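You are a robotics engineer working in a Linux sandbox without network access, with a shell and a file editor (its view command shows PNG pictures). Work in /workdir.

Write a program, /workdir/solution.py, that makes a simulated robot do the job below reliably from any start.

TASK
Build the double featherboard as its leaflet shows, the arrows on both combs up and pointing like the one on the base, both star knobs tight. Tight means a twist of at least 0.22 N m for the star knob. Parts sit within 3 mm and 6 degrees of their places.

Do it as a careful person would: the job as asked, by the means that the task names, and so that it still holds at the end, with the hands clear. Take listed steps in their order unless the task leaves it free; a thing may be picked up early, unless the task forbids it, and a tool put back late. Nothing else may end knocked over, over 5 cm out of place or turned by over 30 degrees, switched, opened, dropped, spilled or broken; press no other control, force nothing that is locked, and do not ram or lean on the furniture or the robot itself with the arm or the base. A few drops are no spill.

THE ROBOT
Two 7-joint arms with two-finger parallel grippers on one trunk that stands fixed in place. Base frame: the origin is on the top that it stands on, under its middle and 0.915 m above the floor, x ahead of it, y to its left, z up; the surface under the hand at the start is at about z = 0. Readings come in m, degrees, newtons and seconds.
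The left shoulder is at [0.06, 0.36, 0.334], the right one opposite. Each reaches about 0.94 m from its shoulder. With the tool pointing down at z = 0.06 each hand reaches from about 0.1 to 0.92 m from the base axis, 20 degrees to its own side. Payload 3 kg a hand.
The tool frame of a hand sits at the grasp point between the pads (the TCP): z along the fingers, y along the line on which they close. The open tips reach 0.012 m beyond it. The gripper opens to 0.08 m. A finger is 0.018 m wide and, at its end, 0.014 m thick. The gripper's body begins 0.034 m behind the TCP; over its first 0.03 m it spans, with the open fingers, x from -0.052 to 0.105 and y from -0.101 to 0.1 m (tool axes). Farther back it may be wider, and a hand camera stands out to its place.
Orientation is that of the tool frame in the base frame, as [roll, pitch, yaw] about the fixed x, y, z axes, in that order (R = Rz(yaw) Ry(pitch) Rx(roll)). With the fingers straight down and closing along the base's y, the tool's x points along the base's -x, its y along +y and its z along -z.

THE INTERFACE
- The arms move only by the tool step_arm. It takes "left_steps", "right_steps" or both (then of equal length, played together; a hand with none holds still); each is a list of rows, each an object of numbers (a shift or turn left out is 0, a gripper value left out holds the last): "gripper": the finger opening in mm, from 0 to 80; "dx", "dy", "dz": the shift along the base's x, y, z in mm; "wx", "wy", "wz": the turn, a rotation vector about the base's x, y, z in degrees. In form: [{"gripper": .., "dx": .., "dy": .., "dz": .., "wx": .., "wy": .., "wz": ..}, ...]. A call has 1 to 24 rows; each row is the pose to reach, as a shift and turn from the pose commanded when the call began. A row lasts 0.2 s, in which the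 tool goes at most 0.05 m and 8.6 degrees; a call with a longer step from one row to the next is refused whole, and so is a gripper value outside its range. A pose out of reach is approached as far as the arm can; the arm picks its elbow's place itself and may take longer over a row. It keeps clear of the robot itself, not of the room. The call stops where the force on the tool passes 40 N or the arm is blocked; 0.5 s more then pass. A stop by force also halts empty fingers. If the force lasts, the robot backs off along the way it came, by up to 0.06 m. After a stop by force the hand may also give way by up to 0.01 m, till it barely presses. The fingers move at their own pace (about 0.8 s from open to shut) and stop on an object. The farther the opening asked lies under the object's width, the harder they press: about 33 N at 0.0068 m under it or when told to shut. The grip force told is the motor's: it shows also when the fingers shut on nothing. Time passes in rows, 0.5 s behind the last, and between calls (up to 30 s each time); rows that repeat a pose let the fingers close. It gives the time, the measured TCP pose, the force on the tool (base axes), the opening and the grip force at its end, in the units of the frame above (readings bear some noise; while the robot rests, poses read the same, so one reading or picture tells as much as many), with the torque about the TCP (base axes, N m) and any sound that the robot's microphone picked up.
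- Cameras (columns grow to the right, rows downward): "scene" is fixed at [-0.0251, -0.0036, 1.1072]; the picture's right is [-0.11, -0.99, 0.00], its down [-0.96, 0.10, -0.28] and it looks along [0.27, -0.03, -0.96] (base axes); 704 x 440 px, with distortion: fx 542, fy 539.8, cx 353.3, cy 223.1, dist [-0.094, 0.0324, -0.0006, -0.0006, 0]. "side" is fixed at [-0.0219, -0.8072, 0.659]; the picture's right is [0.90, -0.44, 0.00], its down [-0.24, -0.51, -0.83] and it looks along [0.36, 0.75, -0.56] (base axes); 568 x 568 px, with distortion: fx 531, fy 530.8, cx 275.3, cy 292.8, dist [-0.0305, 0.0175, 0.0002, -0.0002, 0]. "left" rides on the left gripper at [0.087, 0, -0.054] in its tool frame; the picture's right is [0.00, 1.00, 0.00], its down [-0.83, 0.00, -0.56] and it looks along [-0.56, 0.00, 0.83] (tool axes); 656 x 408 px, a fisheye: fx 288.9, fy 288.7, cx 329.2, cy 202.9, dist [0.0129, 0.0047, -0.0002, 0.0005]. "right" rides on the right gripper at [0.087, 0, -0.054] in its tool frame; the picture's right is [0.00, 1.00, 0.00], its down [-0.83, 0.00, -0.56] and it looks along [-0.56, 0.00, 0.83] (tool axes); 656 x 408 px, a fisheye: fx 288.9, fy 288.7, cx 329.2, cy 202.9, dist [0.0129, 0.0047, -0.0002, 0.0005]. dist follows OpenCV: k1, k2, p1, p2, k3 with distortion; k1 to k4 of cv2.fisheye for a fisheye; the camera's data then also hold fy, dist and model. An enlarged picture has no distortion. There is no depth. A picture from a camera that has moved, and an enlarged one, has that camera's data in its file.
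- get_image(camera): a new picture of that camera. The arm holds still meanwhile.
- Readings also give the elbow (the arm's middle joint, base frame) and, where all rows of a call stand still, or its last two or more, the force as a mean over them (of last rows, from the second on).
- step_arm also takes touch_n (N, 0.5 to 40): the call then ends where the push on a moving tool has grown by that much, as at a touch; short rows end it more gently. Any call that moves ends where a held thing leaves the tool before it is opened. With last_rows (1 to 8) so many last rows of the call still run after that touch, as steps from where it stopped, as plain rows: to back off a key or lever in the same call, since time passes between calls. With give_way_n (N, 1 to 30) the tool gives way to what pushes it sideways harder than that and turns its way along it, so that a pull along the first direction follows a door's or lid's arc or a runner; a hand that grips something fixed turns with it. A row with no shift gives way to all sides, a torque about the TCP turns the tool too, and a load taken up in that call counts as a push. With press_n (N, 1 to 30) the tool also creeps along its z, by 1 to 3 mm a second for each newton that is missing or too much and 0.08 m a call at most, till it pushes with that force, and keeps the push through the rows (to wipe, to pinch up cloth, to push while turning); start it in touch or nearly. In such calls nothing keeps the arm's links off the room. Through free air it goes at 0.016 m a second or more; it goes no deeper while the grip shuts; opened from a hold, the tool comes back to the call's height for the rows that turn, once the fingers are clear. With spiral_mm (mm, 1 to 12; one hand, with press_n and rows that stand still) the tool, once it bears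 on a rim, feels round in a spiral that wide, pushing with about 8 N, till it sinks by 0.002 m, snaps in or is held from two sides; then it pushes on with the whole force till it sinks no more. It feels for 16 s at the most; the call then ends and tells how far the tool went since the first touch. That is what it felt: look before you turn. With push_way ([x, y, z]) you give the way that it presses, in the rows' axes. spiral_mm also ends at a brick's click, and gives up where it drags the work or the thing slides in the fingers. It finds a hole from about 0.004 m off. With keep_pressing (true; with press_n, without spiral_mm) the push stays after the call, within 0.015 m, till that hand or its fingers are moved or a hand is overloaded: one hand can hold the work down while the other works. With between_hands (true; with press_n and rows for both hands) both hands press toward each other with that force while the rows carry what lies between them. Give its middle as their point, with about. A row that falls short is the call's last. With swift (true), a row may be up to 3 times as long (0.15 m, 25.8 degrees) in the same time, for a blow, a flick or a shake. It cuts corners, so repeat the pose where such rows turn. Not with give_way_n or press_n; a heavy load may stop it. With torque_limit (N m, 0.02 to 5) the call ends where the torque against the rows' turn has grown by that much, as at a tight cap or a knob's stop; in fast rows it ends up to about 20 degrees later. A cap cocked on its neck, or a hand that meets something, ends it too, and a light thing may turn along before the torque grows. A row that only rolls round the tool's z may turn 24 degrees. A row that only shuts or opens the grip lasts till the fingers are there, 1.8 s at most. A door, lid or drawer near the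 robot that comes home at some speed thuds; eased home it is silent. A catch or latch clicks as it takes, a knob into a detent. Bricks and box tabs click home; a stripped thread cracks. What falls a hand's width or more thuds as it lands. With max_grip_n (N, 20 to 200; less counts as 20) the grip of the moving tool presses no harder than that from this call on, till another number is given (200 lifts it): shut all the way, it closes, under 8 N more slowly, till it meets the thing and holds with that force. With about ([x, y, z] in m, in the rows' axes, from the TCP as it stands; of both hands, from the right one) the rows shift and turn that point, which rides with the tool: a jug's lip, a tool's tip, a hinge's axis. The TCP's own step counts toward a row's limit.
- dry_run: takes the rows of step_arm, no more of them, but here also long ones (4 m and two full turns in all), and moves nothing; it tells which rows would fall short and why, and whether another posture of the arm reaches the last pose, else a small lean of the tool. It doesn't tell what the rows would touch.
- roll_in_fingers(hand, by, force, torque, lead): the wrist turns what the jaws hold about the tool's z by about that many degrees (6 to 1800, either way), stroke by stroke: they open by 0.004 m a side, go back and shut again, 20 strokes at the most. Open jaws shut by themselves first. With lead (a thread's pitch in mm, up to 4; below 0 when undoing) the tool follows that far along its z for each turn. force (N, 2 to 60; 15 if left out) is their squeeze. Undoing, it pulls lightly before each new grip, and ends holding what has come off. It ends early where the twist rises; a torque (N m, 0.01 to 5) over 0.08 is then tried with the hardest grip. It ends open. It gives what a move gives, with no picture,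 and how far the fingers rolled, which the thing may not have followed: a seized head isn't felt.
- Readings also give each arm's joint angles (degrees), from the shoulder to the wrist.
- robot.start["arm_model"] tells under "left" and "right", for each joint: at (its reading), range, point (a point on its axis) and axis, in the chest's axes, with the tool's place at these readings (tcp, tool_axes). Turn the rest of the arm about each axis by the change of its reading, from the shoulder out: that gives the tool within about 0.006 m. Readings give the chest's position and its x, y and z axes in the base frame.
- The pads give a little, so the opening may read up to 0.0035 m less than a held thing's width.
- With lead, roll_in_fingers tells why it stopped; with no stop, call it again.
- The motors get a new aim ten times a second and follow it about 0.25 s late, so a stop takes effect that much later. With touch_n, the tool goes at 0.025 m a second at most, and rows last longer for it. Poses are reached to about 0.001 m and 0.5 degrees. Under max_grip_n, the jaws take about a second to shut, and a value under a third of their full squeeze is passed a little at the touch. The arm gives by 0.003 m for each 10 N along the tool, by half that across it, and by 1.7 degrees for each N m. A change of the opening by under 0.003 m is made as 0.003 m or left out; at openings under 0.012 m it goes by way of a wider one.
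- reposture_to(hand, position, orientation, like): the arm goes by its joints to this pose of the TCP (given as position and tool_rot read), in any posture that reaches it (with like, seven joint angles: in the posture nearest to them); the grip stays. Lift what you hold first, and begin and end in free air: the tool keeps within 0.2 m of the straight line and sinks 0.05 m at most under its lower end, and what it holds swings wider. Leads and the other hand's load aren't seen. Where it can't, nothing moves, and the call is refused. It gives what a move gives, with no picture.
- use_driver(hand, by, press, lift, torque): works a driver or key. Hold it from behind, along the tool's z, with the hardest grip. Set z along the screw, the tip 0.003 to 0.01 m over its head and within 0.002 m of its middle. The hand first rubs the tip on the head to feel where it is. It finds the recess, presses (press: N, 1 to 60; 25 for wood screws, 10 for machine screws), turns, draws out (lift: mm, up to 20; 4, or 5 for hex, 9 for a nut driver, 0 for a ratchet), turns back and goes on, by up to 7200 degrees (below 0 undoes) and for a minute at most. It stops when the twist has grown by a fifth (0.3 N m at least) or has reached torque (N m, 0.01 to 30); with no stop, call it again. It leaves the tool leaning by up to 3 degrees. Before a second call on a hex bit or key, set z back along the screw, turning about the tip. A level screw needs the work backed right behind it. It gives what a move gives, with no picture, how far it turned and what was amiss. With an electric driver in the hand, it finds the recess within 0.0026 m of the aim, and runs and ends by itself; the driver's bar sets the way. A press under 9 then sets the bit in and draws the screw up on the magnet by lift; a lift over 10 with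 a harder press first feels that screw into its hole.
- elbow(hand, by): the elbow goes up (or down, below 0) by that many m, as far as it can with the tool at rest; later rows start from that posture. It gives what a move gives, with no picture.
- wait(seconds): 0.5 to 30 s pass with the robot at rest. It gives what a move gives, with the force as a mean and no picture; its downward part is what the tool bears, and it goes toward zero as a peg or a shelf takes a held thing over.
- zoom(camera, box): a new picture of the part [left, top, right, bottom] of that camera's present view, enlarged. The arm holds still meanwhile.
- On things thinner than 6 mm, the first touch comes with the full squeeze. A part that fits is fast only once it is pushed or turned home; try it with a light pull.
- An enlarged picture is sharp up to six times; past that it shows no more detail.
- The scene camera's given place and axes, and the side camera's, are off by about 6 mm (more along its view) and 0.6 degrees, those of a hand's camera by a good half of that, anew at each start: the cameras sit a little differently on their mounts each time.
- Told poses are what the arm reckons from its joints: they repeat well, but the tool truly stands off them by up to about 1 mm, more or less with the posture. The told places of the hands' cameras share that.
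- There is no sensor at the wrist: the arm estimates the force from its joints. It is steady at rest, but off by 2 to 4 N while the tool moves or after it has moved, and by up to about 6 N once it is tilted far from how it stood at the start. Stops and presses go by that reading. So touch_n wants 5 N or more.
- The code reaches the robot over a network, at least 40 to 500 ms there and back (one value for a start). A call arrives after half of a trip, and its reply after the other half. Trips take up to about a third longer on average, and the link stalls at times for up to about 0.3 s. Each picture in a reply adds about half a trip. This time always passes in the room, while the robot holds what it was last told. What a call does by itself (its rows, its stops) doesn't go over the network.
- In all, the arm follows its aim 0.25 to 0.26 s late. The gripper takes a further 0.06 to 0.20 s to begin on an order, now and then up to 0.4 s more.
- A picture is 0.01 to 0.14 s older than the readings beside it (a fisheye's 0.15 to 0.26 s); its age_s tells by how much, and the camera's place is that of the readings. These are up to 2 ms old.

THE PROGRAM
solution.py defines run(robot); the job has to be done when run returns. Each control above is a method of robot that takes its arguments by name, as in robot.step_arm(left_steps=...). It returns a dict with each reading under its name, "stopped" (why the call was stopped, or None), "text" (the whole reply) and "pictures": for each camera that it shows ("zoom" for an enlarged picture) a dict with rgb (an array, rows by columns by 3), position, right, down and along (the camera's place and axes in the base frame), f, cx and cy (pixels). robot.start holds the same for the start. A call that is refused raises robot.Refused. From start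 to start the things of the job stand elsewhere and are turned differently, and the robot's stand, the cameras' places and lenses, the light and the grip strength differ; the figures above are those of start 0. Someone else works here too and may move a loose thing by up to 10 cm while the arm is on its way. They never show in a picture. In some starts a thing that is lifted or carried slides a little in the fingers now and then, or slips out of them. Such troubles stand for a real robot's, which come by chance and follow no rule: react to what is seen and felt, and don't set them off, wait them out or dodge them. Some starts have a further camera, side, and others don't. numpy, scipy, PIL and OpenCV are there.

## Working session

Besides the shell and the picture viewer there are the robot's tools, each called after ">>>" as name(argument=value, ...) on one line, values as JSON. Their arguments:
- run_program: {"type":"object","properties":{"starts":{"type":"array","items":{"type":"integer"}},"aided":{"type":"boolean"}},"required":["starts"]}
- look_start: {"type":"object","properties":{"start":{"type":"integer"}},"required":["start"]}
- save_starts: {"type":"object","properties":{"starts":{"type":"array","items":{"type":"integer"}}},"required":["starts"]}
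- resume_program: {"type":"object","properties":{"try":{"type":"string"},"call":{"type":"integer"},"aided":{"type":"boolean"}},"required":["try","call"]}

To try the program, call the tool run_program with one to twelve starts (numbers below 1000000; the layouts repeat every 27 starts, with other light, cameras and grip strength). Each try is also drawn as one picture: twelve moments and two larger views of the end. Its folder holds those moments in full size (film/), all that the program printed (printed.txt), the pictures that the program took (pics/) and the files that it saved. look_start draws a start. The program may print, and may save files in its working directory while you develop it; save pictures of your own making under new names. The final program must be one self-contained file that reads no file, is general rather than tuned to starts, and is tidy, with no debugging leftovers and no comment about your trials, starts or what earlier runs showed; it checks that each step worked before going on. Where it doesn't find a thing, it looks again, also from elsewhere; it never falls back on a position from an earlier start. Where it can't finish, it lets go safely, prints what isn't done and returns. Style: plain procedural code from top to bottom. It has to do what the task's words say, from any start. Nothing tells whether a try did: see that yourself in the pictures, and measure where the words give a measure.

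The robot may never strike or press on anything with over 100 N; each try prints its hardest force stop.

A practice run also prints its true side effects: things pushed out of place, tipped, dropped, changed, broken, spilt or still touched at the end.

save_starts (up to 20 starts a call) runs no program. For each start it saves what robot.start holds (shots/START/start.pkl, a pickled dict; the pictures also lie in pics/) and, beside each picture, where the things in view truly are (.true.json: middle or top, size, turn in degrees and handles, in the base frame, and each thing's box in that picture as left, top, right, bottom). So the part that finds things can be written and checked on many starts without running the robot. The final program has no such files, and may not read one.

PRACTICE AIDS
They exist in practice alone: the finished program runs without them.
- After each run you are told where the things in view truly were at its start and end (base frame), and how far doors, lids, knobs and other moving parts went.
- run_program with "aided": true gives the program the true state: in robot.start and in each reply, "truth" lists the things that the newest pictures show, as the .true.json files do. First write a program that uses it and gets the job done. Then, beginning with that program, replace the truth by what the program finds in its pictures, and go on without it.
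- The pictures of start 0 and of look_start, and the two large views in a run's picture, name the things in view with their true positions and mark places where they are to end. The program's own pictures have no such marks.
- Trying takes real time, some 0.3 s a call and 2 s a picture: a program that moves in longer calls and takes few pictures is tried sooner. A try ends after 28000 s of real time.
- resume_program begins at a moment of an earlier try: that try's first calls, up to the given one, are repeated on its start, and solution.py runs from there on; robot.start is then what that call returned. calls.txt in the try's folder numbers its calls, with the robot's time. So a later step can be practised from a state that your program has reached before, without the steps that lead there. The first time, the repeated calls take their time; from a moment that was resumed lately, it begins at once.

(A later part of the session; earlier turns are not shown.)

```bash
cd /workdir; cat src/i_hand.py src/e_room.py src/f_look.py
```

```text
# ---------------------------------------------------------------- handling parts

def look_closely(hand, thing):
    """Measures a part anew from the hand that hovers over it, unless others hide it. Tells whether it is there."""
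    kind, others = thing.kind, known(but=thing)
    middle = middle_of(kind, thing.T)
    view = view_of(hand, middle, SHAPES[kind].radius + 0.03)
    if visible_edges(view, kind, thing.T, others)[3] < 0.3:
        dbg('hover hidden')  #DBG
        return True
    if kind == "comb":
        merit, T = fit_large(view, kind, thing.T, others)
    else:
        merit, T = identify(view, kind, view_pixels(view, middle), 0.018, others, WAYS[kind][0], earlier=[thing.T])
    flip = np.diag([1, 1, 1] if T[2, 2] > 0 else [1, -1, -1])
    for ground in surfaces(middle_of(kind, T), UP, SHAPES[kind].radius * 0.8, others):
        on_ground = inverse(ground) @ T
        flat = ground @ lay(kind, upright(on_ground[:3, :3] @ flip) @ flip, middle_of(kind, on_ground) * [1, 1, 0])
        if turn_between(flat, T) < 8 and abs(middle_of(kind, flat)[2] - middle_of(kind, T)[2]) < 0.004:
            T = refine([view], kind, flat, [8, 8, 0.1, 0.1, 0.1, 10], ground[:3, :3], (8, 5, 3, 2, 2), others)
            break
    dbg('hover', hand, kind, f'{merit:.2f}', 'then', f'{support(view, kind, T, others):.2f}', 'colour', has_its_colour(view, kind, T, others), 'at', middle_of(kind, T), 'moved', 1000 * (middle_of(kind, T) - middle_of(kind, thing.T)), 'tilt', round(angle(T[:3, 2], UP))); draw(view, [(kind, T, others)], 'hover')  #DBG
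    thing.T = T
    twins = [one for one in others if one.kind == kind and np.linalg.norm(middle_of(kind, one.T) - middle_of(kind, T)) < 0.01]
    return merit > FAIR[kind] and not twins


def look_at_held(hand):
    """Measures how the part sits in the fingers now, for it may have slid."""
    settle()
    grip, at = now.held[hand], tool(hand)
    kind, expected = grip.kind, at @ grip.T
    view = view_of(hand, middle_of(kind, expected), SHAPES[kind].radius + 0.015)

    def fitted(guess):
        T = refine([view], kind, guess, [2, 0.5, 2, 1, 6, 2], at[:3, :3], searches=(12, 8, 5, 3, 2, 2))
        return support(view, kind, T), T

    merit, T = fitted(expected)
    first = merit  #DBG
    if merit < 0.55:
        sight = view.T[:3, 2]
        guesses = [shifted(at @ pose(axes=turn([0, 1, 0], a)) @ grip.T, depth * sight)
                   for a in (0, 8, -8, 18, -18, 30, -30, 45, -45) for depth in (0, -0.004, 0.004, -0.008, 0.008)]
        matches = sorted((slide_match(view, kind, guess, 0.012, normal=sight) for guess in guesses), key=lambda match: -match[0])
        merit, T = max([(merit + 0.08, T)] + [fitted(guess) for _, guess in matches[:5]], key=lambda fit: fit[0])
    dbg('held', hand, kind, f'{first:.2f} {merit:.2f}', 'shift', 1000 * (middle_of(kind, T) - middle_of(kind, expected)) @ at[:3, :3], 'turn', Rotation.from_matrix(T[:3, :3] @ expected[:3, :3].T).as_rotvec(degrees=True) @ at[:3, :3]); draw(view, [(kind, T, ())], 'held')  #DBG
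    if merit > 0.3:
        grip.T = right_way_up(kind, inverse(at) @ T, -UP)


def is_near(hand, T, posture):
    """Whether a short straight move brings the hand to that pose and about to that posture."""
    return is_close(tool(hand), T) and joint_distance(joints(hand), posture) < 40


def feel_toward(hand, T):
    """Moves gently to T. Tells whether the hand got there without meeting anything."""
    for _ in range(2):
        if not slide(hand, T, stride=0.003, rest=1, touch_n=8):
            return True
    return np.linalg.norm(tool(hand)[:3, 3] - T[:3, 3]) < 0.003


def lower(hand, by, touch, stride=0.0015):
    """Lowers the hand by that much, or till it touches. Tells whether it touched."""
    return by > 0 and bool(slide(hand, shifted(tool(hand), -by * UP), stride=stride, rest=1, touch_n=touch))


def rise(hand, height):
    if tool(hand)[2, 3] < height:
        glide(hand, shifted(tool(hand), (height - tool(hand)[2, 3]) * UP), stride=0.015)


def grasp(hand, grip, at):
    """From the pose that hovers over it, goes to a part and shuts the fingers on it."""
    set_grip(hand, grip.opening)
    glide(hand, backed(at, HOVER))
    glide(hand, backed(at, 0.025))
    settle()
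    arrived = feel_toward(hand, at)
    if arrived:
        lower(hand, 0.009 * grip.feels, touch=6, stride=0.0005)
        set_grip(hand, 0)
    dbg('grasp', hand, grip.kind, arrived, 'opening', opening(hand), 'off', 1000 * (inverse(tool(hand)) @ at)[:3, 3])  #DBG
    if not arrived or not -0.0045 < opening(hand) - grip.width < 0.0045:
        set_grip(hand, grip.opening)
        glide(hand, backed(at, HOVER))
        raise Trouble(f"the {hand} hand got no proper hold of a {grip.kind}")
    now.held[hand] = Record(kind=grip.kind, width=opening(hand), T=shifted(grip.T, (inverse(tool(hand)) @ at)[:3, 3] * [1, 0, 1]))


def release(hand, spare=0.012):
    grip, now.held[hand] = now.held[hand], None
    set_grip(hand, grip.width + spare)


def pick_up(thing, place):
    """Takes a part from the bench and lifts it. Returns the hand."""
    now.spot, plan = middle_of(thing.kind, thing.T), None
    try:
        plan = plan_picking(thing, place)
        for _ in range(3):
            dbg('plan', plan.hand, thing.kind, plan.sequel.__name__, 'lean', round(angle(plan.at[:3, 2], -UP)), 'yaw', round(heading(plan.at[:3, 1]) - 90), 'cost', round(plan.grip.cost), round(plan.cost))  #DBG
            travel(plan.hand, plan.posture)
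            if not look_closely(plan.hand, thing):
                raise Trouble(f"the {thing.kind} is not where it was")
            plan = plan_picking(thing, place)
            if is_near(plan.hand, backed(plan.at, HOVER), plan.posture):
                break
        else:
            travel(plan.hand, plan.posture)
        grasp(plan.hand, plan.grip, plan.at)
    except Trouble as trouble:
        now.failed_grasps += [(plan.hand, plan.at)] if plan else []
        now.misses += [] if isinstance(trouble, Refusal) else [now.spot]
        raise
    finally:
        forget(thing)
    rise(plan.hand, plan.at[2, 3] + 0.02)
    glide(plan.hand, backed(plan.at, HOVER), stride=0.015)
    return plan.hand


def shove(thing):
    """Pushes a part with the shut fingers to where a hand can take it."""
    plan = plan_shoving(thing)
    if plan is None:
        raise Trouble(f"the {thing.kind} can neither be taken nor pushed clear")
    dbg('shove', plan.hand, thing.kind, plan.way * plan.distance, 'lean', round(angle(plan.at[:3, 2], -UP)), 'at', plan.at[:3, 3])  #DBG
    hand = plan.hand
    travel(hand, plan.posture)
    set_grip(hand, 0)
    glide(hand, shifted(plan.at, 0.03 * UP))
    feel_toward(hand, plan.at)
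    lower(hand, 0.009 * (thing.kind == "washer"), touch=6, stride=0.0005)
    slide(hand, shifted(tool(hand), (plan.distance + 0.009) * plan.way), stride=0.004, touch_n=14)
    now.spot = middle_of(thing.kind, thing.T) + plan.distance * plan.way
    slide(hand, shifted(tool(hand), 0.003 * UP - 0.005 * plan.way))
    rise(hand, plan.at[2, 3] + HOVER)


def hand_over(giver, place, plan):
    """Passes the part to the other hand. Returns that hand."""
    taker, grip = other(giver), now.held[giver]
    travel(giver, plan.giving)
    set_grip(taker, plan.grip.opening)
    follow_way(taker, plan.taking)
    look_at_held(giver)
    at = tool(giver) @ grip.T @ inverse(plan.grip.T)
    if not is_near(taker, backed(at, HOVER), plan.taking):
        follow_way(taker, (best_posture(taker, [backed(at, HOVER), at], obstacles(), joints(taker)) or (0, plan.taking))[1])
    grasp(taker, plan.grip, at)
    release(giver, 0.018)
    glide(giver, backed(tool(giver), HOVER))
    return taker


def put_down(hand):
    """Puts the part in a hand on a free spot of the kit board, upright if that can be done."""
    grip = now.held[hand]
    look_at_held(hand)
    ways = [(rest, 18) for rest in RESTS[grip.kind]] + [(0, 180)]
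    plan = next(filter(None, (plan_setting_down(hand, grip, rest, joints(hand), slack) for rest, slack in ways)), None)
    if plan is None:
        raise Trouble(f"there is no spot for the {grip.kind} in the {hand} hand")
    dbg('put down', hand, grip.kind, 'tilt', round(angle(plan.T[:3, 2], UP)), 'at', middle_of(grip.kind, plan.T), 'lean', round(angle(plan.at[:3, 2], -UP)))  #DBG
    travel(hand, plan.posture)
    glide(hand, shifted(plan.at, 0.02 * UP))
    if not lower(hand, 0.016, touch=8, stride=0.003):
        lower(hand, 0.008, touch=6, stride=0.0006)
    T = tool(hand) @ grip.T
    release(hand)
    add_thing(grip.kind, T, 1.0)
    glide(hand, backed(tool(hand), 0.03))
    rise(hand, plan.at[2, 3] + HOVER)

# ---------------------------------------------------------------- the bench

BOARD_SIZE = np.array([0.31, 0.76, 0.012])
BOARD_TOP = 0.012
WALL_ASIDE = 0.59
RISERS = [(x, -0.235) for x in (-0.09, 0)] + [(x, 0.234 + y) for x in (-0.075, 0.055) for y in (-0.045, 0.045)]


def ground_blocks():
    """The bench top, the kit board and the risers on it."""
    blocks = [block([0, 0, -0.5], [4, 4, 1]), block([0, 0, BOARD_TOP / 2], BOARD_SIZE)]
    blocks += [block([x, y, BOARD_TOP + 0.004], [0.043, 0.012, 0.008]) for x, y in RISERS]
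    return [(now.board @ T, half) for T, half in blocks]


def room_blocks():
    """The space round the kit board that the arms keep out of: walls, leaflets, other gear, the camera's post."""
    lean = turn([0, 1, 0], 36)
    around = [block([0, WALL_ASIDE + 0.5, 1], [4, 1, 3]), block([0.87, 0, 1], [1, 4, 3]),
              block(np.array([0.172, 0.05, 0]) + lean @ [0.05, 0, 0.165], [0.1, 0.94, 0.34], lean),
              block([0.22, -0.53, 0.04], [0.2, 0.17, 0.09]), block([-0.04, -0.75, 0.04], [0.15, 0.4, 0.08]),
              block([0.1, -1.09, 0.09], [0.5, 1.0, 0.18])]
    camera_post = [block([-0.04, 0, 0.6], [0.14, 0.09, 1.2]), block([0, 0, 0.03], [0.15, 0.11, 0.06])]
    return [(now.board @ T, half) for T, half in around] + camera_post


def riders(kind, T, level=False):
    """The parts that are fitted on a thing that stands at T: as they were last seen, or else pressed level."""
    return [Record(kind=part.kind, T=T @ (pose(part.spot) if level and part.kind == "comb" else part.T))
            for part in now.fitted.values() if kind == "base"]


def known(but=None, level=False):
    """All parts whose places are known, except those in the hands."""
    things = [thing for thing in now.things if thing is not but]
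    return things + [part for thing in things for part in riders(thing.kind, thing.T, level)]


def blocks_of(things):
    return [(thing.T @ T, half) for thing in things for T, half in SHAPES[thing.kind].blocks]


def obstacles(but=None, level=False):
    return ground_blocks() + room_blocks() + blocks_of(known(but, level))


def bearers(things):
    """The blocks on which a small part may lie."""
    return ground_blocks() + blocks_of(thing for thing in things if thing.kind in LARGE)

# ---------------------------------------------------------------- taking pictures

def hand_hiders(hand):
    """Blocks for the fingers and the gripper's body, which hide things from the cameras."""
    half, T = 500 * opening(hand), tool(hand)
    pieces = [mm_block(-30, 24, -104, 104, -100, -34)]
    for side in (-1, 1):
        for y0, y1, z0, z1 in ((-1, 15.5, -8, 13), (5, 23, -17, -6), (12, 29, -36, -15)):
            pieces.append(mm_block(-11, 11, *sorted((side * (half + y0), side * (half + y1))), z0, z1))
    return [(T @ place, size) for place, size in pieces]


def label(picture, camera):
    return dict(picture, camera=camera, hiders=[piece for hand in HANDS for piece in hand_hiders(hand)])


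def photo(camera):
    settle()
    return label(now.robot.get_image(camera=camera)["pictures"][camera], camera)


def eye(camera):
    """The camera's pose at this moment."""
    first = now.first[camera]
    return tool(camera) @ now.seat[camera] @ now.mount[camera] if camera in HANDS else camera_pose(first)


def close_up(camera, centre, reach):
    """An enlarged picture of what lies within reach of centre."""
    settle()
    lens, target = now.first[camera], apply(inverse(eye(camera)), centre)
    across = unit(np.cross([0, 1, 0], target))
    ring = circle(reach, 12)
    uv = through_lens(lens, target + ring[:, :1] * across + ring[:, 1:] * unit(np.cross(target, across)))
    height, width = lens["rgb"].shape[:2]
    low, high = np.maximum(uv.min(0) - 4, 0), np.minimum(uv.max(0) + 4, [width, height])
    if (high - low).min() < 12 or (high - low).max() > 400:
        return photo(camera)
    return label(now.robot.zoom(camera=camera, box=[int(v) for v in (*low, *high)])["pictures"]["zoom"], camera)


def view_of(camera, centre, reach):
    """A view of what lies within reach of centre, about as fine as the camera's enlarged picture."""
    distance = np.linalg.norm(centre - eye(camera)[:3, 3])
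    return make_view(close_up(camera, centre, reach), centre, reach, max(reach / 280, distance / 800))


def calibrate(hand, picture):
    """Finds how a hand's camera sits on its mount from where it sees the open fingers. Tells whether it found them."""
    T, C = tool(hand), camera_pose(picture)
    view = make_view(dict(picture, hiders=[]), T[:3, 3], 0.08, 0.0003)
    axes = view.T[:3, :3]
    matches = [slide_match(view, "pads", shifted(T, depth * axes[:, 2]), 0.012, normal=axes[:, 2])
               for depth in np.linspace(-0.018, 0.018, 25)]
    seen = refine([view], "pads", max(matches, key=lambda match: match[0])[1], [5, 5, 5, 0.3, 0.3, 0.3], axes, (4, 3, 2, 2))
    if support(view, "pads", seen) < 0.6:
        return False
    now.mount[hand] = now.mount[hand] @ inverse(C) @ T @ inverse(seen) @ C
    return True
```

```bash
cd /workdir; cat src/j_fit.py src/k_run.py
```

```text
# ---------------------------------------------------------------- fitting parts on the base

PITCH = 0.00125
TIGHT = 0.22
KNOB_OPENING, KNOB_HOVER = 0.054, 0.065


def locate_base(hand):
    """Measures anew where the base stands. Tells whether the hand's camera shows it about where it was."""
    B, base = base_pose(), lying("base")[0]
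    view = view_of(hand, apply(B, [-0.02, 0, 0.035]), 0.11)
    others = known(but=base) + [Record(kind=grip.kind, T=tool(holder) @ grip.T) for holder, grip in now.held.items() if grip]
    for yaw in (0, -10, 10):
        merit, T = fit_large(view, "base", B @ pose(axes=turn(UP, yaw)), others)
        dbg('base', hand, f'{merit:.2f}', 'at', T[:3, 3], 'moved', 1000 * (T[:3, 3] - B[:3, 3]), 'yaw', round(heading(T[:3, 0]), 1)); draw(view, [('base', T, others)], 'base')  #DBG
        if merit > FAIR["base"]:
            base.T = T
            return True
    return False


def sittings(place):
    """The poses in which a part may sit at its place. A comb that is not yet clamped droops on its feathers' side."""
    if place.kind == "knob":
        return [pose(place.spot + z * UP, turn(UP, spin)) for z in (0, 0.004, 0.008) for spin in range(0, 60, 12)]
    pivot = np.array([0.011, 0, TOP_COMB] if place.spot[2] >= TOP_COMB else [0.014, 0, PLATE])
    return [pose(pivot, turn([0, 1, 0], droop)) @ pose(place.spot - pivot) for droop in (0, 6, 12, 17)]


def look_at_place(hand, place):
    """The best support, and the pose on the base, for the part at a place; and all other parts that are known."""
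    B, kind = base_pose(), place.kind
    guesses = [B @ T for T in sittings(place)]
    middle = middle_of(kind, guesses[0])
    others = [thing for thing in known() if thing.kind != kind or np.linalg.norm(middle_of(kind, thing.T) - middle) > 0.014]
    view = view_of(hand, middle, SHAPES[kind].radius + 0.015)
    guesses += [slide_match(view, kind, T, 0.004, others)[1] for T in guesses if kind == "washer"]
    slack = {"comb": [5, 2, 1, 1, 4, 4], "knob": [0.7, 0.7, 4, 1, 1, 12]}.get(kind, [1.5, 1.5, 1, 3, 3, 1])
    fits = [refine([view], kind, T, slack, B[:3, :3], searches=(12, 8, 5, 3, 2, 2), others=others) for T in guesses]
    merit, T = max(((support(view, kind, T, others), T) for T in fits), key=lambda fit: fit[0])
    draw(view, [(kind, T, others)], 'inspect')  #DBG
    return merit, inverse(B) @ T, others


def inspect(hand, place):
    """Notes the part at a place as fitted if the hand's camera shows it sitting there. Tells whether it does.

    One that is on its stud but sits badly is noted as a loose part, to be taken off again.
    """
    locate_base(hand)
    kind, (merit, T, others) = place.kind, look_at_place(hand, place)
    off = T[:3, 3] - place.spot
    sits = merit > FAIR[kind] - 0.1 and np.hypot(*off[:2]) < 0.004 and -0.003 < off[2] < (0.011 if kind == "knob" else 0.006)
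    if kind == "comb":
        sits &= abs(T[0, 3]) < 0.0025 and abs(heading(T[:3, 0])) < 3.5
    dbg('inspect', hand, place.name, f'{merit:.2f}', sits, 'off', 1000 * off, 'tilt', round(angle(T[:3, 2], UP), 1), 'yaw', round(heading(T[:3, 0]), 1))  #DBG
    if sits or merit > FAIR[kind]:
        now.things = [thing for thing in now.things if any(thing is kept for kept in others)]
    if sits:
        now.fitted[place.name] = Record(kind=kind, spot=place.spot, T=T if kind in ("knob", "comb") else pose(place.spot))
    elif merit > FAIR[kind] and place.name not in now.fitted:
        add_thing(kind, base_pose() @ T, 2.0)
    return sits


def held_on_base(hand):
    """The pose of the part in a hand, in the base's frame."""
    return inverse(base_pose()) @ tool(hand) @ now.held[hand].T


def yaw_of(hand):
    return heading(tool(hand)[:3, 1]) - 90


def windup(hand):
    """How far a hand that points down has to roll back to have the best room for half a turn clockwise."""
    return MIRROR[hand] * (joints(hand)[6] - (JOINT_LOW[6] + JOINT_HIGH[6]) / 2) + 90


def face_base(hand):
    """Rolls a hand that points down till its camera is on the robot's side, where the combs do not hide the base."""
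    roll(hand, windup(hand) + (-yaw_of(hand) - windup(hand) + 260) % 360 - 260)


def thread_on_stud(hand, place, plan):
    """From the viewpoint, brings the part's hole over the stud and lowers it till the stud is in it. Tells whether it is."""
    grip = now.held[hand]
    if grip.kind == "knob":
        roll(hand, windup(hand))
    seat = tool_for(grip, place, yaw_of(hand))
    at_tip = shifted(seat, (STUD_TOP - (THREAD_START if grip.kind == "knob" else place.spot[2])) * UP)
    for height in (0.022, 0.005):
        glide(hand, shifted(at_tip, height * UP), stride=0.02 if height > 0.01 else 0.01)
        settle()
    dbg('over the stud', 1000 * (tool(hand)[:3, 3] - at_tip[:3, 3]))  #DBG
    lower(hand, 0.013, touch=7)
    dbg('lowered', 1000 * held_on_base(hand)[:3, 3], now.reply['stopped'])  #DBG
    for feeling in ({}, {}, {"spiral_mm": 3}):
        if held_on_base(hand)[2, 3] > STUD_TOP - 0.003:
            play(hand, [{}] * 3, press_n=8, push_way=[0, 0, -1], **feeling)
            dbg('SPIRAL', feeling, 1000 * held_on_base(hand)[:3, 3], [l for l in now.reply['text'].split('\n') if 'since' in l], now.reply[hand + '_force'])  #DBG
    if held_on_base(hand)[2, 3] > STUD_TOP - 0.003 or grip.kind == "knob":
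        return held_on_base(hand)[2, 3] <= STUD_TOP - 0.003
    goal = place.spot[2] + plan.drop
    for _ in range(3):
        if not lower(hand, held_on_base(hand)[2, 3] - goal - 0.005, touch=10, stride=0.004):
            break
    lower(hand, held_on_base(hand)[2, 3] - goal + 0.002, touch=6, stride=0.001)
    dbg('seated', 1000 * held_on_base(hand)[:3, 3], 'goal', goal, now.reply['stopped'])  #DBG
    return held_on_base(hand)[2, 3] < goal + 0.005


def centre_comb(hand, place, lift):
    """Shifts the comb in the hand along its slots till it sits as the leaflet shows, lifting it that much meanwhile."""
    for _ in range(2):
        locate_base(hand)
        look_at_held(hand)
        B, T = base_pose(), held_on_base(hand)
        off, askew = T[0, 3] - place.spot[0], heading(T[:3, 0])
        dbg('centre', 1000 * T[:3, 3], askew)  #DBG
        if abs(off) < 0.0007 and abs(askew) < 1:
            return
        at = B @ pose(T[:3, 3] - [off, 0, 0], turn(UP, -askew) @ T[:3, :3]) @ inverse(now.held[hand].T)
        rise(hand, tool(hand)[2, 3] + lift)
        slide(hand, shifted(at, lift * UP), stride=0.001, rest=1, touch_n=6)
        lower(hand, 1.5 * lift, touch=6, stride=0.001)


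def stroke(hand, press, degrees=180, **options):
    """Turns the knob in a hand clockwise, following its thread. Tells whether it came to a stop."""
    angles = np.r_[0, 0, np.linspace(0, degrees, 23)[1:]]
    rows = [{"wz": -float(a), "dz": -1000 * (press + PITCH * float(a) / 360)} for a in angles]
    return bool(play(hand, rows, **options))


def fit(hand, place, plan):
    """Puts the part in a hand on its place, lets go and looks at it."""
    grip, now.spot = now.held[hand], base_pose()[:3, 3]
    travel(hand, plan.posture)
    for tried in range(4):
        if not locate_base(hand):
            raise Trouble("the base is not where it was")
        look_at_held(hand)
        plan = plan_fitting(hand, grip, place, joints(hand))
        if plan is None:
            raise Trouble(f"the {grip.kind} cannot be fitted as it sits in the hand")
        dbg('fitting', hand, 'yaw', plan.yaw, 'drop', plan.drop, 'cost', round(plan.cost))  #DBG
        viewpoint = viewpoint_for(grip, place, tool_for(grip, place, plan.yaw))
        if is_near(hand, viewpoint, joints(hand) if tried else plan.posture):
            glide(hand, viewpoint)
            if thread_on_stud(hand, place, plan):
                break
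            rise(hand, viewpoint[2, 3])
        travel(hand, plan.posture)
    else:
        raise Trouble(f"the {grip.kind} does not go onto the stud")
    if grip.kind == "comb":
        centre_comb(hand, place, lift=0.002)
    if grip.kind == "knob":
        stroke(hand, 0.002, torque_limit=0.6, about=(tool(hand)[:3, :3] @ grip.T[:3, 3]).tolist())
    release(hand, 0.016 if grip.kind == "knob" else 0.012)
    rise(hand, viewpoint[2, 3] + 0.015)
    if grip.kind == "knob":
        face_base(hand)
    if not inspect(hand, place):
        raise Trouble(f"the {place.name} is not seen to sit in its place")


def wring(hand, idle):
    """Turns a knob on in small steps, pressing so that the base stays put.

    Tells whether the knob prised the fingers apart, which takes more twist than is asked, and whether the twist read high.
    """
    play(hand, [{"dz": -3.0}, {"dz": -6.0}, {"dz": -6.0}])
    twists, openings = [0.0] * 6, [opening(hand)]
    for _ in range(12):
        stopped = play(hand, [{"wz": -1.0}, {"wz": -2.0}, {"wz": -2.0}])
        twists.append(twist(hand) - idle)
        openings.append(opening(hand))
        prised = openings[-1] - min(openings) > 0.0007 and twists[-1] > TIGHT
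        if prised or stopped or np.mean(twists[-4:]) > 3 * TIGHT:
            break
    dbg('wring', prised, (100 * np.array(twists[6:])).round().astype(int), (1e4 * np.array(openings)).round().astype(int), 'idle', round(idle, 2), 'force', now.reply[hand + '_force'], now.reply[hand + '_grasp_force'])  #DBG
    return prised, np.mean(twists[-4:]) > 2 * TIGHT


def hover_over_knob(place):
    """Brings the best hand over a knob that is on its stud and looks at that. Returns the hand."""
    now.spot = base_pose()[:3, 3]
    above = pose(apply(base_pose(), place.spot + KNOB_HOVER * UP), tool_axes(0))
    options = [(best_posture(hand, [above, shifted(above, -0.045 * UP)], obstacles(), joints(hand)), hand) for hand in HANDS]
    options = [(found[0], hand, found[1]) for found, hand in options if found]
    if not options:
        raise Trouble(f"no hand reaches the {place.name}")
    _, hand, posture = min(options, key=lambda option: option[0])
    travel(hand, posture)
    set_grip(hand, KNOB_OPENING)
    if not inspect(hand, place):
        raise Trouble(f"the {place.name} is not seen on its stud")
    return hand


def take_knob(hand, T, back, force):
    """Rolls the hand back by about that angle and shuts it on two flats of the knob at T. Returns the idle twist."""
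    flats = heading(T[:3, 0])
    roll(hand, back + (flats - yaw_of(hand) - back + 30) % 60 - 30)
    at = pose(T[:3, 3] + 0.021 * UP, tool_axes(yaw_of(hand) + (flats - yaw_of(hand) + 30) % 60 - 30))
    if tool(hand)[2, 3] > at[2, 3] + 0.025:
        glide(hand, shifted(at, 0.02 * UP))
    if not feel_toward(hand, at):
        raise Trouble("the fingers do not get round the knob")
    idle = twist(hand)
    set_grip(hand, 0, force)
    if not 0.032 < opening(hand) < 0.042:
        raise Trouble("the fingers got no hold of the knob")
    return idle


def leave_knob(hand, place):
    set_grip(hand, KNOB_OPENING)
    rise(hand, apply(base_pose(), place.spot)[2] + KNOB_HOVER)


def screw_down(hand, place):
    """Turns a knob, grip by grip, till it comes to a stop, and then wrings it. Returns what the wringing tells."""
    T, idle, wrung = base_pose() @ now.fitted[place.name].T, [0.0], 0
    is_snug = place.name in now.tight
    while True:
        idle.append(take_knob(hand, T, windup(hand), force=20))
        start, to_go = yaw_of(hand), (inverse(base_pose()) @ T)[2, 3] - place.spot[2]
        if is_snug:
            prised, reads_high = wring(hand, np.mean(idle))
            is_snug, wrung = False, wrung + 1
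            if prised or reads_high or wrung == 2:
                return prised, reads_high
        else:
            is_snug = stroke(hand, 0.005, torque_limit=0.65 if to_go > 0.0015 else 0.35) or to_go < -0.0012
            is_snug = is_snug or (start - yaw_of(hand) + 90) % 360 < 180
            dbg('stroke', hand, round(start), round(yaw_of(hand)), 'snug', is_snug, 'to go', round(1000 * to_go, 1), 'opening', opening(hand), 'twist', twist(hand), now.reply[hand + '_force'])  #DBG
        sunk = PITCH * ((start - yaw_of(hand) + 90) % 360 - 90) / 360
        T = pose(T[:3, 3] - sunk * UP, turn(UP, yaw_of(hand)))
        set_grip(hand, KNOB_OPENING)


def tighten(place):
    """Screws a knob that sits on its stud down, and notes it as tight if it proves so.

    It does if it prises the fingers apart, or if it turns the base along while that is pressed onto the board.
    """
    hand = hover_over_knob(place)
    before = base_pose()
    try:
        prised, reads_high = screw_down(hand, place)
    finally:
        leave_knob(hand, place)
    face_base(hand)
    now.tight.discard(place.name)
    if not inspect(hand, place):
        raise Trouble(f"the {place.name} is not seen on its stud")
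    is_down = now.fitted[place.name].T[2, 3] < place.spot[2] + 0.002
    if is_down and (prised or reads_high and turn_between(before, base_pose()) > 3):
        now.tight.add(place.name)
        merit, T, _ = look_at_place(hand, UPPER_COMB)
        now.comb_off = np.linalg.norm(T[:2, 3]) if merit > FAIR["comb"] else now.comb_off
        dbg('watch', f'{merit:.2f}', 1000 * (T[:3, 3] - [0, 0, TOP_COMB]), 'tilt', round(angle(T[:3, 2], UP), 1), 'yaw', round(heading(T[:3, 0]), 1))  #DBG


def ease(place):
    """Undoes a knob by a third of a turn."""
    hand = hover_over_knob(place)
    now.tight.discard(place.name)
    try:
        take_knob(hand, base_pose() @ now.fitted[place.name].T, windup(hand) - 150, force=200)
        stroke(hand, 0.007, degrees=-120)
    finally:
        leave_knob(hand, place)
    face_base(hand)
    locate_base(hand)


def true_up(knob):
    """Eases the knob that holds the upper comb and centres that again, for it may creep as it is drawn down level."""
    ease(knob)
    comb = now.fitted.pop(UPPER_COMB.name)
    comb.T = pose(comb.spot)
    try:
        plan = plan_picking(Record(kind="comb", T=base_pose() @ comb.T), UPPER_COMB)
    finally:
        now.fitted[UPPER_COMB.name] = comb
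    travel(plan.hand, plan.posture)
    if not locate_base(plan.hand):
        raise Trouble("the base is not where it was")
    grasp(plan.hand, plan.grip, base_pose() @ comb.T @ inverse(plan.grip.T))
    try:
        centre_comb(plan.hand, UPPER_COMB, lift=0)
    finally:
        if now.held[plan.hand]:
            release(plan.hand, 0.018)
    glide(plan.hand, backed(tool(plan.hand), HOVER))


# ---------------------------------------------------------------- the job

HALVES = {"left": (-0.025, 0.19, BOARD_TOP), "right": (-0.025, -0.25, BOARD_TOP)}


def begin(robot):
    now.robot, now.reply, now.is_still, now.random = robot, robot.start, True, np.random.default_rng(0)
    now.held, now.things, now.fitted, now.tight, now.comb_off = dict.fromkeys(HANDS), [], {}, set(), 0.0
    now.board, now.board_colour, now.spot, now.misses, now.failed_grasps = None, {}, None, [], []
    now.mount = {camera: np.eye(4) for camera in robot.start["pictures"]}
    now.first = {camera: label(picture, camera) for camera, picture in robot.start["pictures"].items()}
    now.seat = {hand: inverse(tool(hand)) @ camera_pose(now.first[hand]) for hand in HANDS}


def survey():
    """Finds the kit board, then looks over each half of it with the hand of that side."""
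    calibrated = {hand: calibrate(hand, now.first[hand]) for hand in HANDS}
    now.board = find_board(now.first.values())
    if now.board is None:
        for hand in HANDS:
            slide(hand, shifted(tool(hand), [0, -0.12 * MIRROR[hand], 0.08]), touch_n=10)
        now.board = find_board([photo(camera) for camera in now.first])
    if now.board is None:
        raise DeadEnd("the kit board is not to be seen")
    for hand, centre in HALVES.items():
        overlook([hand], apply(now.board, centre), 0.45)
        if not calibrated[hand]:
            calibrate(hand, photo(hand))
        scan(hand, apply(now.board, centre), 0.22)


def look_over_base(place, yaw=0, slant=25):
    """Looks closely at the base: how its top comb lies, whether the part for a place is on, and what lies loose on top."""
    target = apply(base_pose(), [0, 0, place.spot[2]])
    hand = overlook(HANDS, target, 0.26, yaw, slant)
    inspect(hand, place)
    for comb in [comb for comb in PLACES if comb.kind == "comb" and comb.name in now.fitted][-1:]:
        merit, T, _ = look_at_place(hand, comb)
        now.fitted[comb.name].T = T if merit > FAIR["comb"] else now.fitted[comb.name].T
    if any(missing(kind) > 0 for kind in SMALL):
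        find_small(view_of(hand, target, 0.13), target, 0.1, thorough=True, on_top=True)
    if missing("comb") > 0:
        find_comb_on_base(hand, base_pose())
    dbg('on top', hand, [(t.kind, (1000 * middle_of(t.kind, t.T)).round().astype(int).tolist(), round(angle(t.T[:3, 2], UP)), round(float(t.merit), 2)) for t in now.things if np.linalg.norm(t.T[:3, 3] - target) < 0.15])  #DBG


def search(kind, place):
    """Looks over the bench, ever more closely and from other sides, till all parts of this kind have turned up."""
    wide = [(centre, 0.45, 0.22, 0, 0, False) for centre in HALVES.values()]
    outer = [((x, y, 0), 0.4, 0.2, 0, 0, False) for x, y in ((-0.2, 0), (-0.05, -0.5), (0, 0.45))]
    close = [((-0.02, y, BOARD_TOP), 0.33, 0.17, yaw, 15, True) for yaw in (60, -60) for y in (0, -0.28, 0.28)]
    for centre, distance, reach, yaw, slant, thorough in wide + outer + close:
        if missing(kind) <= 0:
            return
        if (centre, distance, reach, yaw, slant, thorough) == close[0]:
            now.misses = []
        try:
            target = apply(now.board, centre)
            scan(overlook(HANDS, target, distance, yaw, slant), target, reach, thorough)
            if missing(kind) > 0 and lying("base") and abs(centre[1]) < 0.1:
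                look_over_base(place, 2 * yaw, 2 * slant)
        except Trouble as trouble:
            print("Looking on, as", trouble)
    if not lying(kind) and place.name not in now.fitted:
        raise DeadEnd(f"no {kind} is to be found")


def in_the_way_of(place):
    """The loose parts that lie where a part, or the fingers that bring it, have to go."""
    x, y, z = 1000 * place.spot
    space = mm_block(-42, 71, -80, 80, -5, 200) if place.kind == "comb" else mm_block(x - 38, x + 38, y - 38, y + 38, z + 1, 200)
    to_base = inverse(base_pose())
    return [thing for thing in now.things if thing.kind != "base"
            and distance_to_blocks(apply(to_base @ thing.T, SHAPES[thing.kind].edges[:, :3]), [space]).min() < 0.002]


def bring_part(place):
    """Picks up the part for a place and fits it. One that is in the way, or lies badly, is put down better instead."""
    search("base", place)
    if not in_the_way_of(place):
        search(place.kind, place)
    if place.name in now.fitted:
        return
    thing = (in_the_way_of(place) + lying(place.kind))[0]
    try:
        hand = pick_up(thing, place)
    except NoRoom as trouble:
        shove(thing)
        raise Trouble(f"{trouble}, so it was pushed")
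    for _ in range(2):
        grip = now.held[hand]
        if grip.kind != place.kind or in_the_way_of(place):
            break
        plan = plan_fitting(hand, grip, place, joints(hand))
        if plan:
            return fit(hand, place, plan)
        plan = plan_handover(hand, grip, place, joints(hand))
        if not plan:
            break
        hand = hand_over(hand, place, plan)
    put_down(hand)


def free_hands():
    """Lifts the hands clear of the work and puts down what they hold."""
    for hand in sorted(HANDS, key=lambda hand: now.held[hand] is not None):
        if not now.held[hand] and opening(hand) < 0.03:
            set_grip(hand, 0.03)
        if tool(hand)[2, 2] > -0.5 and not now.held[hand]:
            slide(hand, backed(tool(hand), 0.05), touch_n=10)
        rise(hand, 0.135)
        if now.held[hand]:
            put_down(hand)


def take_stock(place):
    """After some trouble: frees the hands and looks at what lies where it happened."""
    target, bases = np.r_[now.spot[:2], BOARD_TOP], lying("base")
    free_hands()
    hand = overlook(HANDS, target, 0.38)
    scan(hand, target, 0.19)
    if bases and not lying("base") and missing("comb") > 0:
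        find_comb_on_base(hand, bases[0].T)
        confirm_large(hand, "base", bases[0].T)
    search("base", place)
    if np.linalg.norm(base_pose()[:3, 3] - target) < 0.2:
        look_over_base(place)


def attempt(step, place):
    """Takes a step of the work at a place. After a trouble it takes stock, till that goes well."""
    for task in [step] + [take_stock] * 5:
        try:
            return task(place)
        except Trouble as trouble:
            print(f"At the {place.name}: {trouble}")
    raise DeadEnd(f"there is no way to go on with the {place.name}")


def work_at(place):
    """Works at a place till it is done."""
    for _ in range(14):
        attempt(tighten if place.name in now.fitted else bring_part, place)
        if place.name in (now.tight if place.kind == "knob" else now.fitted):
            return
    raise DeadEnd(f"the {place.name} kept going wrong")


def finish():
    """Leaves both hands empty and clear of the work."""
    for hand in HANDS if now.board is not None else ():
        try:
            free_hands()
            park(hand)
        except Trouble as trouble:
            print("While clearing the hands:", trouble)


def run(robot):
    begin(robot)
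    try:
        survey()
        for place in PLACES[:-1]:
            work_at(place)
        for _ in range(3):
            if now.comb_off > 0.002:
                attempt(true_up, KNOBS[0])
                work_at(KNOBS[0])
        work_at(KNOBS[1])
        # Tightening the second knob may have eased the first.
        work_at(KNOBS[0])
    except (Trouble, DeadEnd) as reason:
        print("Stopping:", reason)
    finish()
    dbg('crept', np.percentile([c[0] for c in now.crept], [50, 90, 100]), np.percentile([c[1] for c in now.crept], [50, 90, 100]), len(now.crept))  #DBG
    undone = [f"the {place.name} is not fitted" for place in PLACES if place.name not in now.fitted]
    undone += [f"the {place.name} is not tight" for place in KNOBS if place.name not in now.tight]
    undone += ["the upper comb is not centred"] if now.comb_off > 0.003 else []
    print("Not done: " + ", ".join(undone) if undone else "The featherboard is built and both knobs are tight.")
```

```bash
cd /workdir; cat story.sh; sh story.sh runs/036_start128 230 | head -150
```

```text
grep -E 'DROP|^At |shove|put down|inspect.*True|Stopping|watch|STOP.*(force|left the|block)|SPIRAL|plan |grasp.*False|Looking|While|centre|^\{' $(ls $1/log.txt $1/printed.txt 2>/dev/null | head -1) | cut -c1-${2:-170}
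[22] plan right comb plan_fitting lean 22 yaw 90 cost 96 280
[51] STOP step_arm stopped in row 4 (right hand): the held thing left the tool; the commanded pose is now the measured one
At the lower comb: a comb slipped out of the right hand
[60] plan right comb plan_fitting lean 22 yaw -91 cost 96 314
[118] centre [ 0.2  0.6 15.9] -0.6557958158305096
[123] inspect right lower comb 0.75 True off [0.8 0.3 1.7] tilt 9.2 yaw 0.0
[123] plan right spacer plan_fitting lean 0 yaw 30 cost 3 111
[162] inspect right first spacer 0.65 True off [0.2202 0.0393 0.0502] tilt 0.1 yaw -0.0
[162] plan left spacer plan_fitting lean 0 yaw -135 cost 0 160
[186] STOP step_arm stopped in row 5 (left hand): the held thing left the tool; the commanded pose is now the measured one
At the second spacer: a spacer slipped out of the left hand
[208] plan left spacer plan_fitting lean 0 yaw -75 cost 0 160
[246] SPIRAL {} [  0.4 -45.2  77.5] [] [-2.3, -1.1, 6.6]
[247] SPIRAL {} [  0.3 -45.1  73.6] [] [-0.3, -1.5, 3.0]
[256] inspect left second spacer 0.71 True off [0.3338 0.4695 0.0404] tilt 0.2 yaw -0.0
[256] plan left comb plan_handover lean 0 yaw 90 cost 0 395
[324] centre [-0.6 -0.4 49.8] 0.1452613476686576
[328] inspect right upper comb 0.74 True off [ 0.4 -0.4  2.6] tilt 13.7 yaw -0.1
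[328] plan left washer plan_fitting lean 1 yaw -150 cost 27 340
[368] SPIRAL {} [ 0.2 45.  80.1] [] [0.4, 0.5, 9.4]
[370] SPIRAL {} [ 0.3 44.9 80.1] [] [0.4, 0.6, 9.5]
[374] SPIRAL {'spiral_mm': 3} [-1.1 45.8 68.8] ['the left tool went since the first touch: [-0.0016, 0.0009, -0.0113]'] [0.5, -0.7, 3.9]
[378] inspect left first washer 0.68 True off [0.5 0.4 2.2] tilt 13.2 yaw -0.0
[378] plan right washer plan_fitting lean 0 yaw -30 cost 27 230
[416] inspect right second washer 0.84 True off [0.3 0.2 1.1] tilt 6.6 yaw -0.0
[416] plan left knob plan_fitting lean 10 yaw -118 cost 195 374
At the first knob: the knob is not where it was
[437] plan right knob plan_fitting lean 1 yaw -28 cost 0 66
At the first knob: the knob is not where it was
[606] plan right knob plan_setting_down lean 2 yaw 46 cost 56 159
At the first knob: the knob is not where it was
[789] plan right knob plan_fitting lean 22 yaw 89 cost 44 150
At the first knob: the knob cannot be fitted as it sits in the hand
[844] put down right knob tilt 3 at [ 0.3097 -0.06    0.0244] lean 24
[875] plan right knob plan_fitting lean 1 yaw 60 cost 0 72
[922] inspect right first knob 0.57 True off [-0.1  0.4  6.7] tilt 0.2 yaw 26.7
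[926] inspect right first knob 0.60 True off [-0.2  0.2  6.6] tilt 0.2 yaw 26.5
[1098] inspect right first knob 0.61 True off [-0.2484  0.232  -0.4182] tilt 0.1 yaw -8.7
[1098] watch 0.71 [ 0.6135  0.0117 -0.3159] tilt 0.2 yaw -2.0
[1098] plan left knob plan_handover lean 35 yaw 54 cost 110 433
At the second knob: the left hand got no proper hold of a knob
[1136] plan right knob plan_setting_down lean 48 yaw 54 cost 136 412
[1158] grasp right knob False opening 0.0375 off [-0.5  0.6  5.2]
At the second knob: the right hand got no proper hold of a knob
[1165] plan right knob plan_setting_down lean 48 yaw 53 cost 136 410
[1186] grasp right knob False opening 0.0372 off [-1.4  0.2  4.4]
At the second knob: the right hand got no proper hold of a knob
[1193] plan left knob plan_setting_down lean 48 yaw 53 cost 136 601
At the second knob: the left hand got no proper hold of a knob
At the second knob: the knob can neither be taken nor pushed clear
At the second knob: the knob can neither be taken nor pushed clear
At the second knob: the knob can neither be taken nor pushed clear
At the second knob: the knob can neither be taken nor pushed clear
At the second knob: the knob can neither be taken nor pushed clear
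At the second knob: the knob can neither be taken nor pushed clear
At the second knob: the knob can neither be taken nor pushed clear
At the second knob: the knob can neither be taken nor pushed clear
At the second knob: the knob can neither be taken nor pushed clear
At the second knob: the knob can neither be taken nor pushed clear
Stopping: the second knob kept going wrong
```

```bash
cd /workdir; ls runs/036_start128 | head -30; ls runs/036_start128 | wc -l; awk -F'[][]' '$2>=320 && $2<=440' runs/036_start128/log.txt | cut -c1-330 | head -60
```

```text
calls.txt
film
film.png
log.txt
pics
printed.txt
solution.py
v001_40_hover.jpg
v001_40_hover.pkl
v002_78_hover.jpg
v002_78_hover.pkl
v003_102_base.jpg
v003_102_base.pkl
v004_102_held.jpg
v004_102_held.pkl
v005_118_base.jpg
v005_118_base.pkl
v006_118_held.jpg
v006_118_held.pkl
v007_123_base.jpg
v007_123_base.pkl
v008_123_inspect.jpg
v008_123_inspect.pkl
v009_130_hover.jpg
v009_130_hover.pkl
v010_145_base.jpg
v010_145_base.pkl
v011_145_held.jpg
v011_145_held.pkl
v012_162_base.jpg
171
[323] seated [-1.6  0.4 49.4] goal 0.05 None
[324] base right 0.61 at [0.2594 0.1001 0.0117] moved [-1.   0.6 -0.1] yaw 0.1
[324] held right comb 0.66 0.66 shift [ 0.0542  0.023  -0.3487] turn [-0.0396  0.0745 -0.1223]
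[324] centre [-0.6 -0.4 49.8] 0.1452613476686576
[328] base right 0.57 at [0.2597 0.1002 0.0118] moved [0.2995 0.0753 0.0951] yaw 0.0
[328] inspect right upper comb 0.74 True off [ 0.4 -0.4  2.6] tilt 13.7 yaw -0.1
[328] plan left washer plan_fitting lean 1 yaw -150 cost 27 340
[339] hover left washer 0.80 then 0.80 colour True at [ 0.2217 -0.1342  0.021 ] moved [2.  1.1 0.1] tilt 0
[349] grasp left washer True opening 0.0232 off [ 0.304  -0.6397  0.3241]
[359] base left 0.40 at [0.2598 0.0984 0.0118] moved [ 0.1 -1.8  0. ] yaw -0.0
[359] held left washer 0.20 0.32 shift [-0.5  0.7 -0.5] turn [-0.2368 -0.2204 -0.0036]
[359] fitting left yaw 0 drop 0.006 cost 134
[366] over the stud [-0.8 -0.3  5.5]
[367] lowered [ 0.2 45.  80.3] stopped in row 5 (left hand): the force on the tool changed by as much as was asked; the commanded pose now lies on the row's line, as far along as the tool got
[368] SPIRAL {} [ 0.2 45.  80.1] [] [0.4, 0.5, 9.4]
[370] SPIRAL {} [ 0.3 44.9 80.1] [] [0.4, 0.6, 9.5]
[374] STOP step_arm stopped in row 3 (left hand): it sank and bears again, or is held from two sides; the commanded pose is now the measured one
[374] SPIRAL {'spiral_mm': 3} [-1.1 45.8 68.8] ['the left tool went since the first touch: [-0.0016, 0.0009, -0.0113]'] [0.5, -0.7, 3.9]
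[375] seated [-1.1 45.8 68.7] goal 0.07 None
[378] base left 0.50 at [0.2598 0.0985 0.0119] moved [-0.0245  0.1179  0.0454] yaw -0.1
[378] inspect left first washer 0.68 True off [0.5 0.4 2.2] tilt 13.2 yaw -0.0
[378] plan right washer plan_fitting lean 0 yaw -30 cost 27 230
[384] hover right washer 0.72 then 0.71 colour True at [ 0.3104 -0.1321  0.021 ] moved [0.5 3.2 0.1] tilt 0
[393] grasp right washer True opening 0.0232 off [-0.3  4.6 -1. ]
[403] base right 0.44 at [0.2593 0.0997 0.0118] moved [-0.4  1.2 -0. ] yaw -0.1
[403] held right washer 0.80 0.80 shift [0.5607 0.5704 0.6943] turn [-0.4742 -0.4527 -0.0134]
[403] fitting right yaw 0 drop 0.006 cost 66
[408] over the stud [ 0.3 -0.6  5. ]
[411] lowered [ -0.3 -45.3  70.7] None
[412] seated [  0.  -45.1  69.2] goal 0.07 None
[416] base right 0.59 at [0.2595 0.0999 0.0119] moved [0.2062 0.1735 0.0411] yaw 0.4
[416] inspect right second washer 0.84 True off [0.3 0.2 1.1] tilt 6.6 yaw -0.0
[416] plan left knob plan_fitting lean 10 yaw -118 cost 195 374
[427] hover left knob 0.12 then 0.12 colour False at [ 0.2417 -0.2673  0.0268] moved [ 3.1 11.  14.6] tilt 53
[437] scan right [ 0.2386 -0.2783  0.012 ] [('base', [237, 100, 28], 0, 0.51), ('knob', [390, -3, 24], 1, 0.52), ('knob', [242, -361, 12], 180, 0.47)]
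[437] plan right knob plan_fitting lean 1 yaw -28 cost 0 66
```

```bash
cd /workdir; head -3 runs/036_start128/log.txt | cut -c1-700; grep -n "scan" runs/036_start128/log.txt | cut -c1-420 | head -12
```

```text
[6] scan left [0.279 0.294 0.012] [('comb', [365, 334, 27], 179, 0.59), ('comb', [235, 334, 27], 1, 0.78), ('base', [236, 98, 28], 0, 0.51)]
[22] scan right [ 0.2831 -0.153   0.012 ] [('comb', [365, 334, 27], 179, 0.59), ('comb', [235, 334, 27], 1, 0.78), ('base', [236, 98, 28], 0, 0.51), ('knob', [239, -278, 12], 4, 0.64), ('washer', [310, -135, 21], 0, 0.9), ('spacer', [429, -85, 22], 1, 0.78), ('knob', [390, -3, 24], 1, 0.52), ('spacer', [164, -72, 22], 1, 0.68), ('washer', [220, -135, 21], 0, 0.94)]
[22] plan right comb plan_fitting lean 22 yaw 90 cost 96 280
1:[6] scan left [0.279 0.294 0.012] [('comb', [365, 334, 27], 179, 0.59), ('comb', [235, 334, 27], 1, 0.78), ('base', [236, 98, 28], 0, 0.51)]
2:[22] scan right [ 0.2831 -0.153   0.012 ] [('comb', [365, 334, 27], 179, 0.59), ('comb', [235, 334, 27], 1, 0.78), ('base', [236, 98, 28], 0, 0.51), ('knob', [239, -278, 12], 4, 0.64), ('washer', [310, -135, 21], 0, 0.9), ('spacer', [429, -85, 22], 1, 0.78), ('knob', [390, -3, 24], 1, 0.52), ('spacer', [164, -72, 22], 1, 0.68), ('washer', [220, -135, 21], 0, 0.94)]
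8:[60] scan left [0.2339 0.3122 0.012 ] [('base', [236, 98, 28], 0, 0.51), ('knob', [239, -278, 12], 4, 0.64), ('washer', [310, -135, 21], 0, 0.9), ('spacer', [429, -85, 22], 1, 0.78), ('knob', [390, -3, 24], 1, 0.52), ('spacer', [164, -72, 22], 1, 0.68), ('washer', [220, -135, 21], 0, 0.94), ('comb', [365, 334, 27], 180, 0.6), ('comb', [234, 323, 27], 1, 0.79)]
39:[197] scan right [ 0.1659 -0.07    0.012 ] [('base', [236, 100, 28], 0, 0.51), ('knob', [239, -278, 12], 4, 0.64), ('knob', [390, -3, 24], 1, 0.52), ('comb', [365, 334, 27], 180, 0.6), ('spacer', [164, -72, 22], 0, 0.95), ('washer', [310, -135, 21], 1, 0.67), ('washer', [220, -135, 21], 1, 0.71)]
101:[437] scan right [ 0.2386 -0.2783  0.012 ] [('base', [237, 100, 28], 0, 0.51), ('knob', [390, -3, 24], 1, 0.52), ('knob', [242, -361, 12], 180, 0.47)]
105:[459] scan right [ 0.3903 -0.0031  0.012 ] [('knob', [242, -361, 12], 180, 0.47), ('base', [237, 99, 28], 0, 0.54)]
109:[496] scan left [0.2844 0.29   0.012 ] [('knob', [242, -361, 12], 180, 0.47), ('base', [236, 98, 28], 0, 0.39)]
110:[516] scan right [ 0.2848 -0.15    0.012 ] [('knob', [242, -361, 12], 180, 0.47), ('base', [236, 98, 28], 0, 0.39)]
111:[533] scan left [ 0.1096  0.0998 -0.    ] [('knob', [242, -361, 12], 180, 0.47), ('base', [237, 99, 28], 0, 0.56)]
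115:[555] scan right [ 0.2601 -0.4    -0.    ] [('base', [237, 99, 28], 0, 0.56), ('knob', [241, -361, 12], 180, 0.66)]
116:[564] scan left [0.3092 0.55   0.    ] [('base', [237, 99, 28], 0, 0.56), ('knob', [241, -361, 12], 180, 0.66)]
117:[578] scan left [0.2896 0.1    0.012 ] [('knob', [241, -361, 12], 180, 0.66), ('base', [238, 99, 28], 0, 0.63)]
```

```bash
cd /workdir; head -3 runs/036_start128/calls.txt | cut -c1-300; awk '{print}' runs/036_start128/calls.txt | grep -nE " (32[3-9]|3[3-7][0-9])\.[0-9]+ ?s" | cut -c1-260 | head -70; ls runs/036_start128/film runs/036_start128/pics | head -40
```

```text
1 3.6 s reposture_to
2 5.3 s reposture_to
3 6.4 s wait
213:213 323.9 s wait
214:214 323.9 s zoom
215:215 324.4 s zoom
216:216 325.6 s step_arm
217:217 327.2 s step_arm
218:218 328.3 s wait
219:219 328.4 s zoom
220:220 328.9 s zoom
221:221 332.2 s reposture_to
222:222 333.7 s reposture_to
223:223 336.1 s reposture_to
224:224 337.8 s reposture_to
225:225 338.9 s wait
226:226 339.0 s zoom
227:227 342.1 s step_arm
228:228 342.9 s step_arm
229:229 344.1 s step_arm
230:230 345.2 s wait
231:231 347.8 s step_arm
232:232 348.9 s step_arm
233:233 349.9 s step_arm
234:234 350.7 s step_arm
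235:235 352.1 s step_arm
236:236 354.8 s reposture_to
237:237 356.6 s reposture_to
238:238 358.4 s reposture_to
239:239 359.4 s wait
240:240 359.5 s zoom
241:241 360.2 s zoom
242:242 361.7 s step_arm
243:243 362.5 s step_arm
244:244 363.6 s wait
245:245 364.5 s step_arm
246:246 365.6 s wait
247:247 367.1 s step_arm
248:248 368.3 s step_arm
249:249 369.5 s step_arm
250:250 373.6 s step_arm
251:251 374.6 s step_arm
252:252 375.6 s step_arm
253:253 376.9 s step_arm
254:254 378.0 s wait
255:255 378.1 s zoom
256:256 378.5 s zoom
runs/036_start128/film:
00_0s.png
01_47s.png
02_82s.png
03_138s.png
04_197s.png
05_310s.png
06_426s.png
07_638s.png
08_750s.png
09_932s.png
10_1089s.png
11_1319s.png

runs/036_start128/pics:
000_left.json
000_left.png
000_right.json
000_right.png
000_scene.json
000_scene.png
000_side.json
000_side.png
005_left.json
005_left.png
006_zoom.json
006_zoom.png
007_zoom.json
007_zoom.png
008_zoom.json
008_zoom.png
010_zoom.json
010_zoom.png
011_zoom.json
011_zoom.png
012_zoom.json
012_zoom.png
013_zoom.json
013_zoom.png
018_right.json
```

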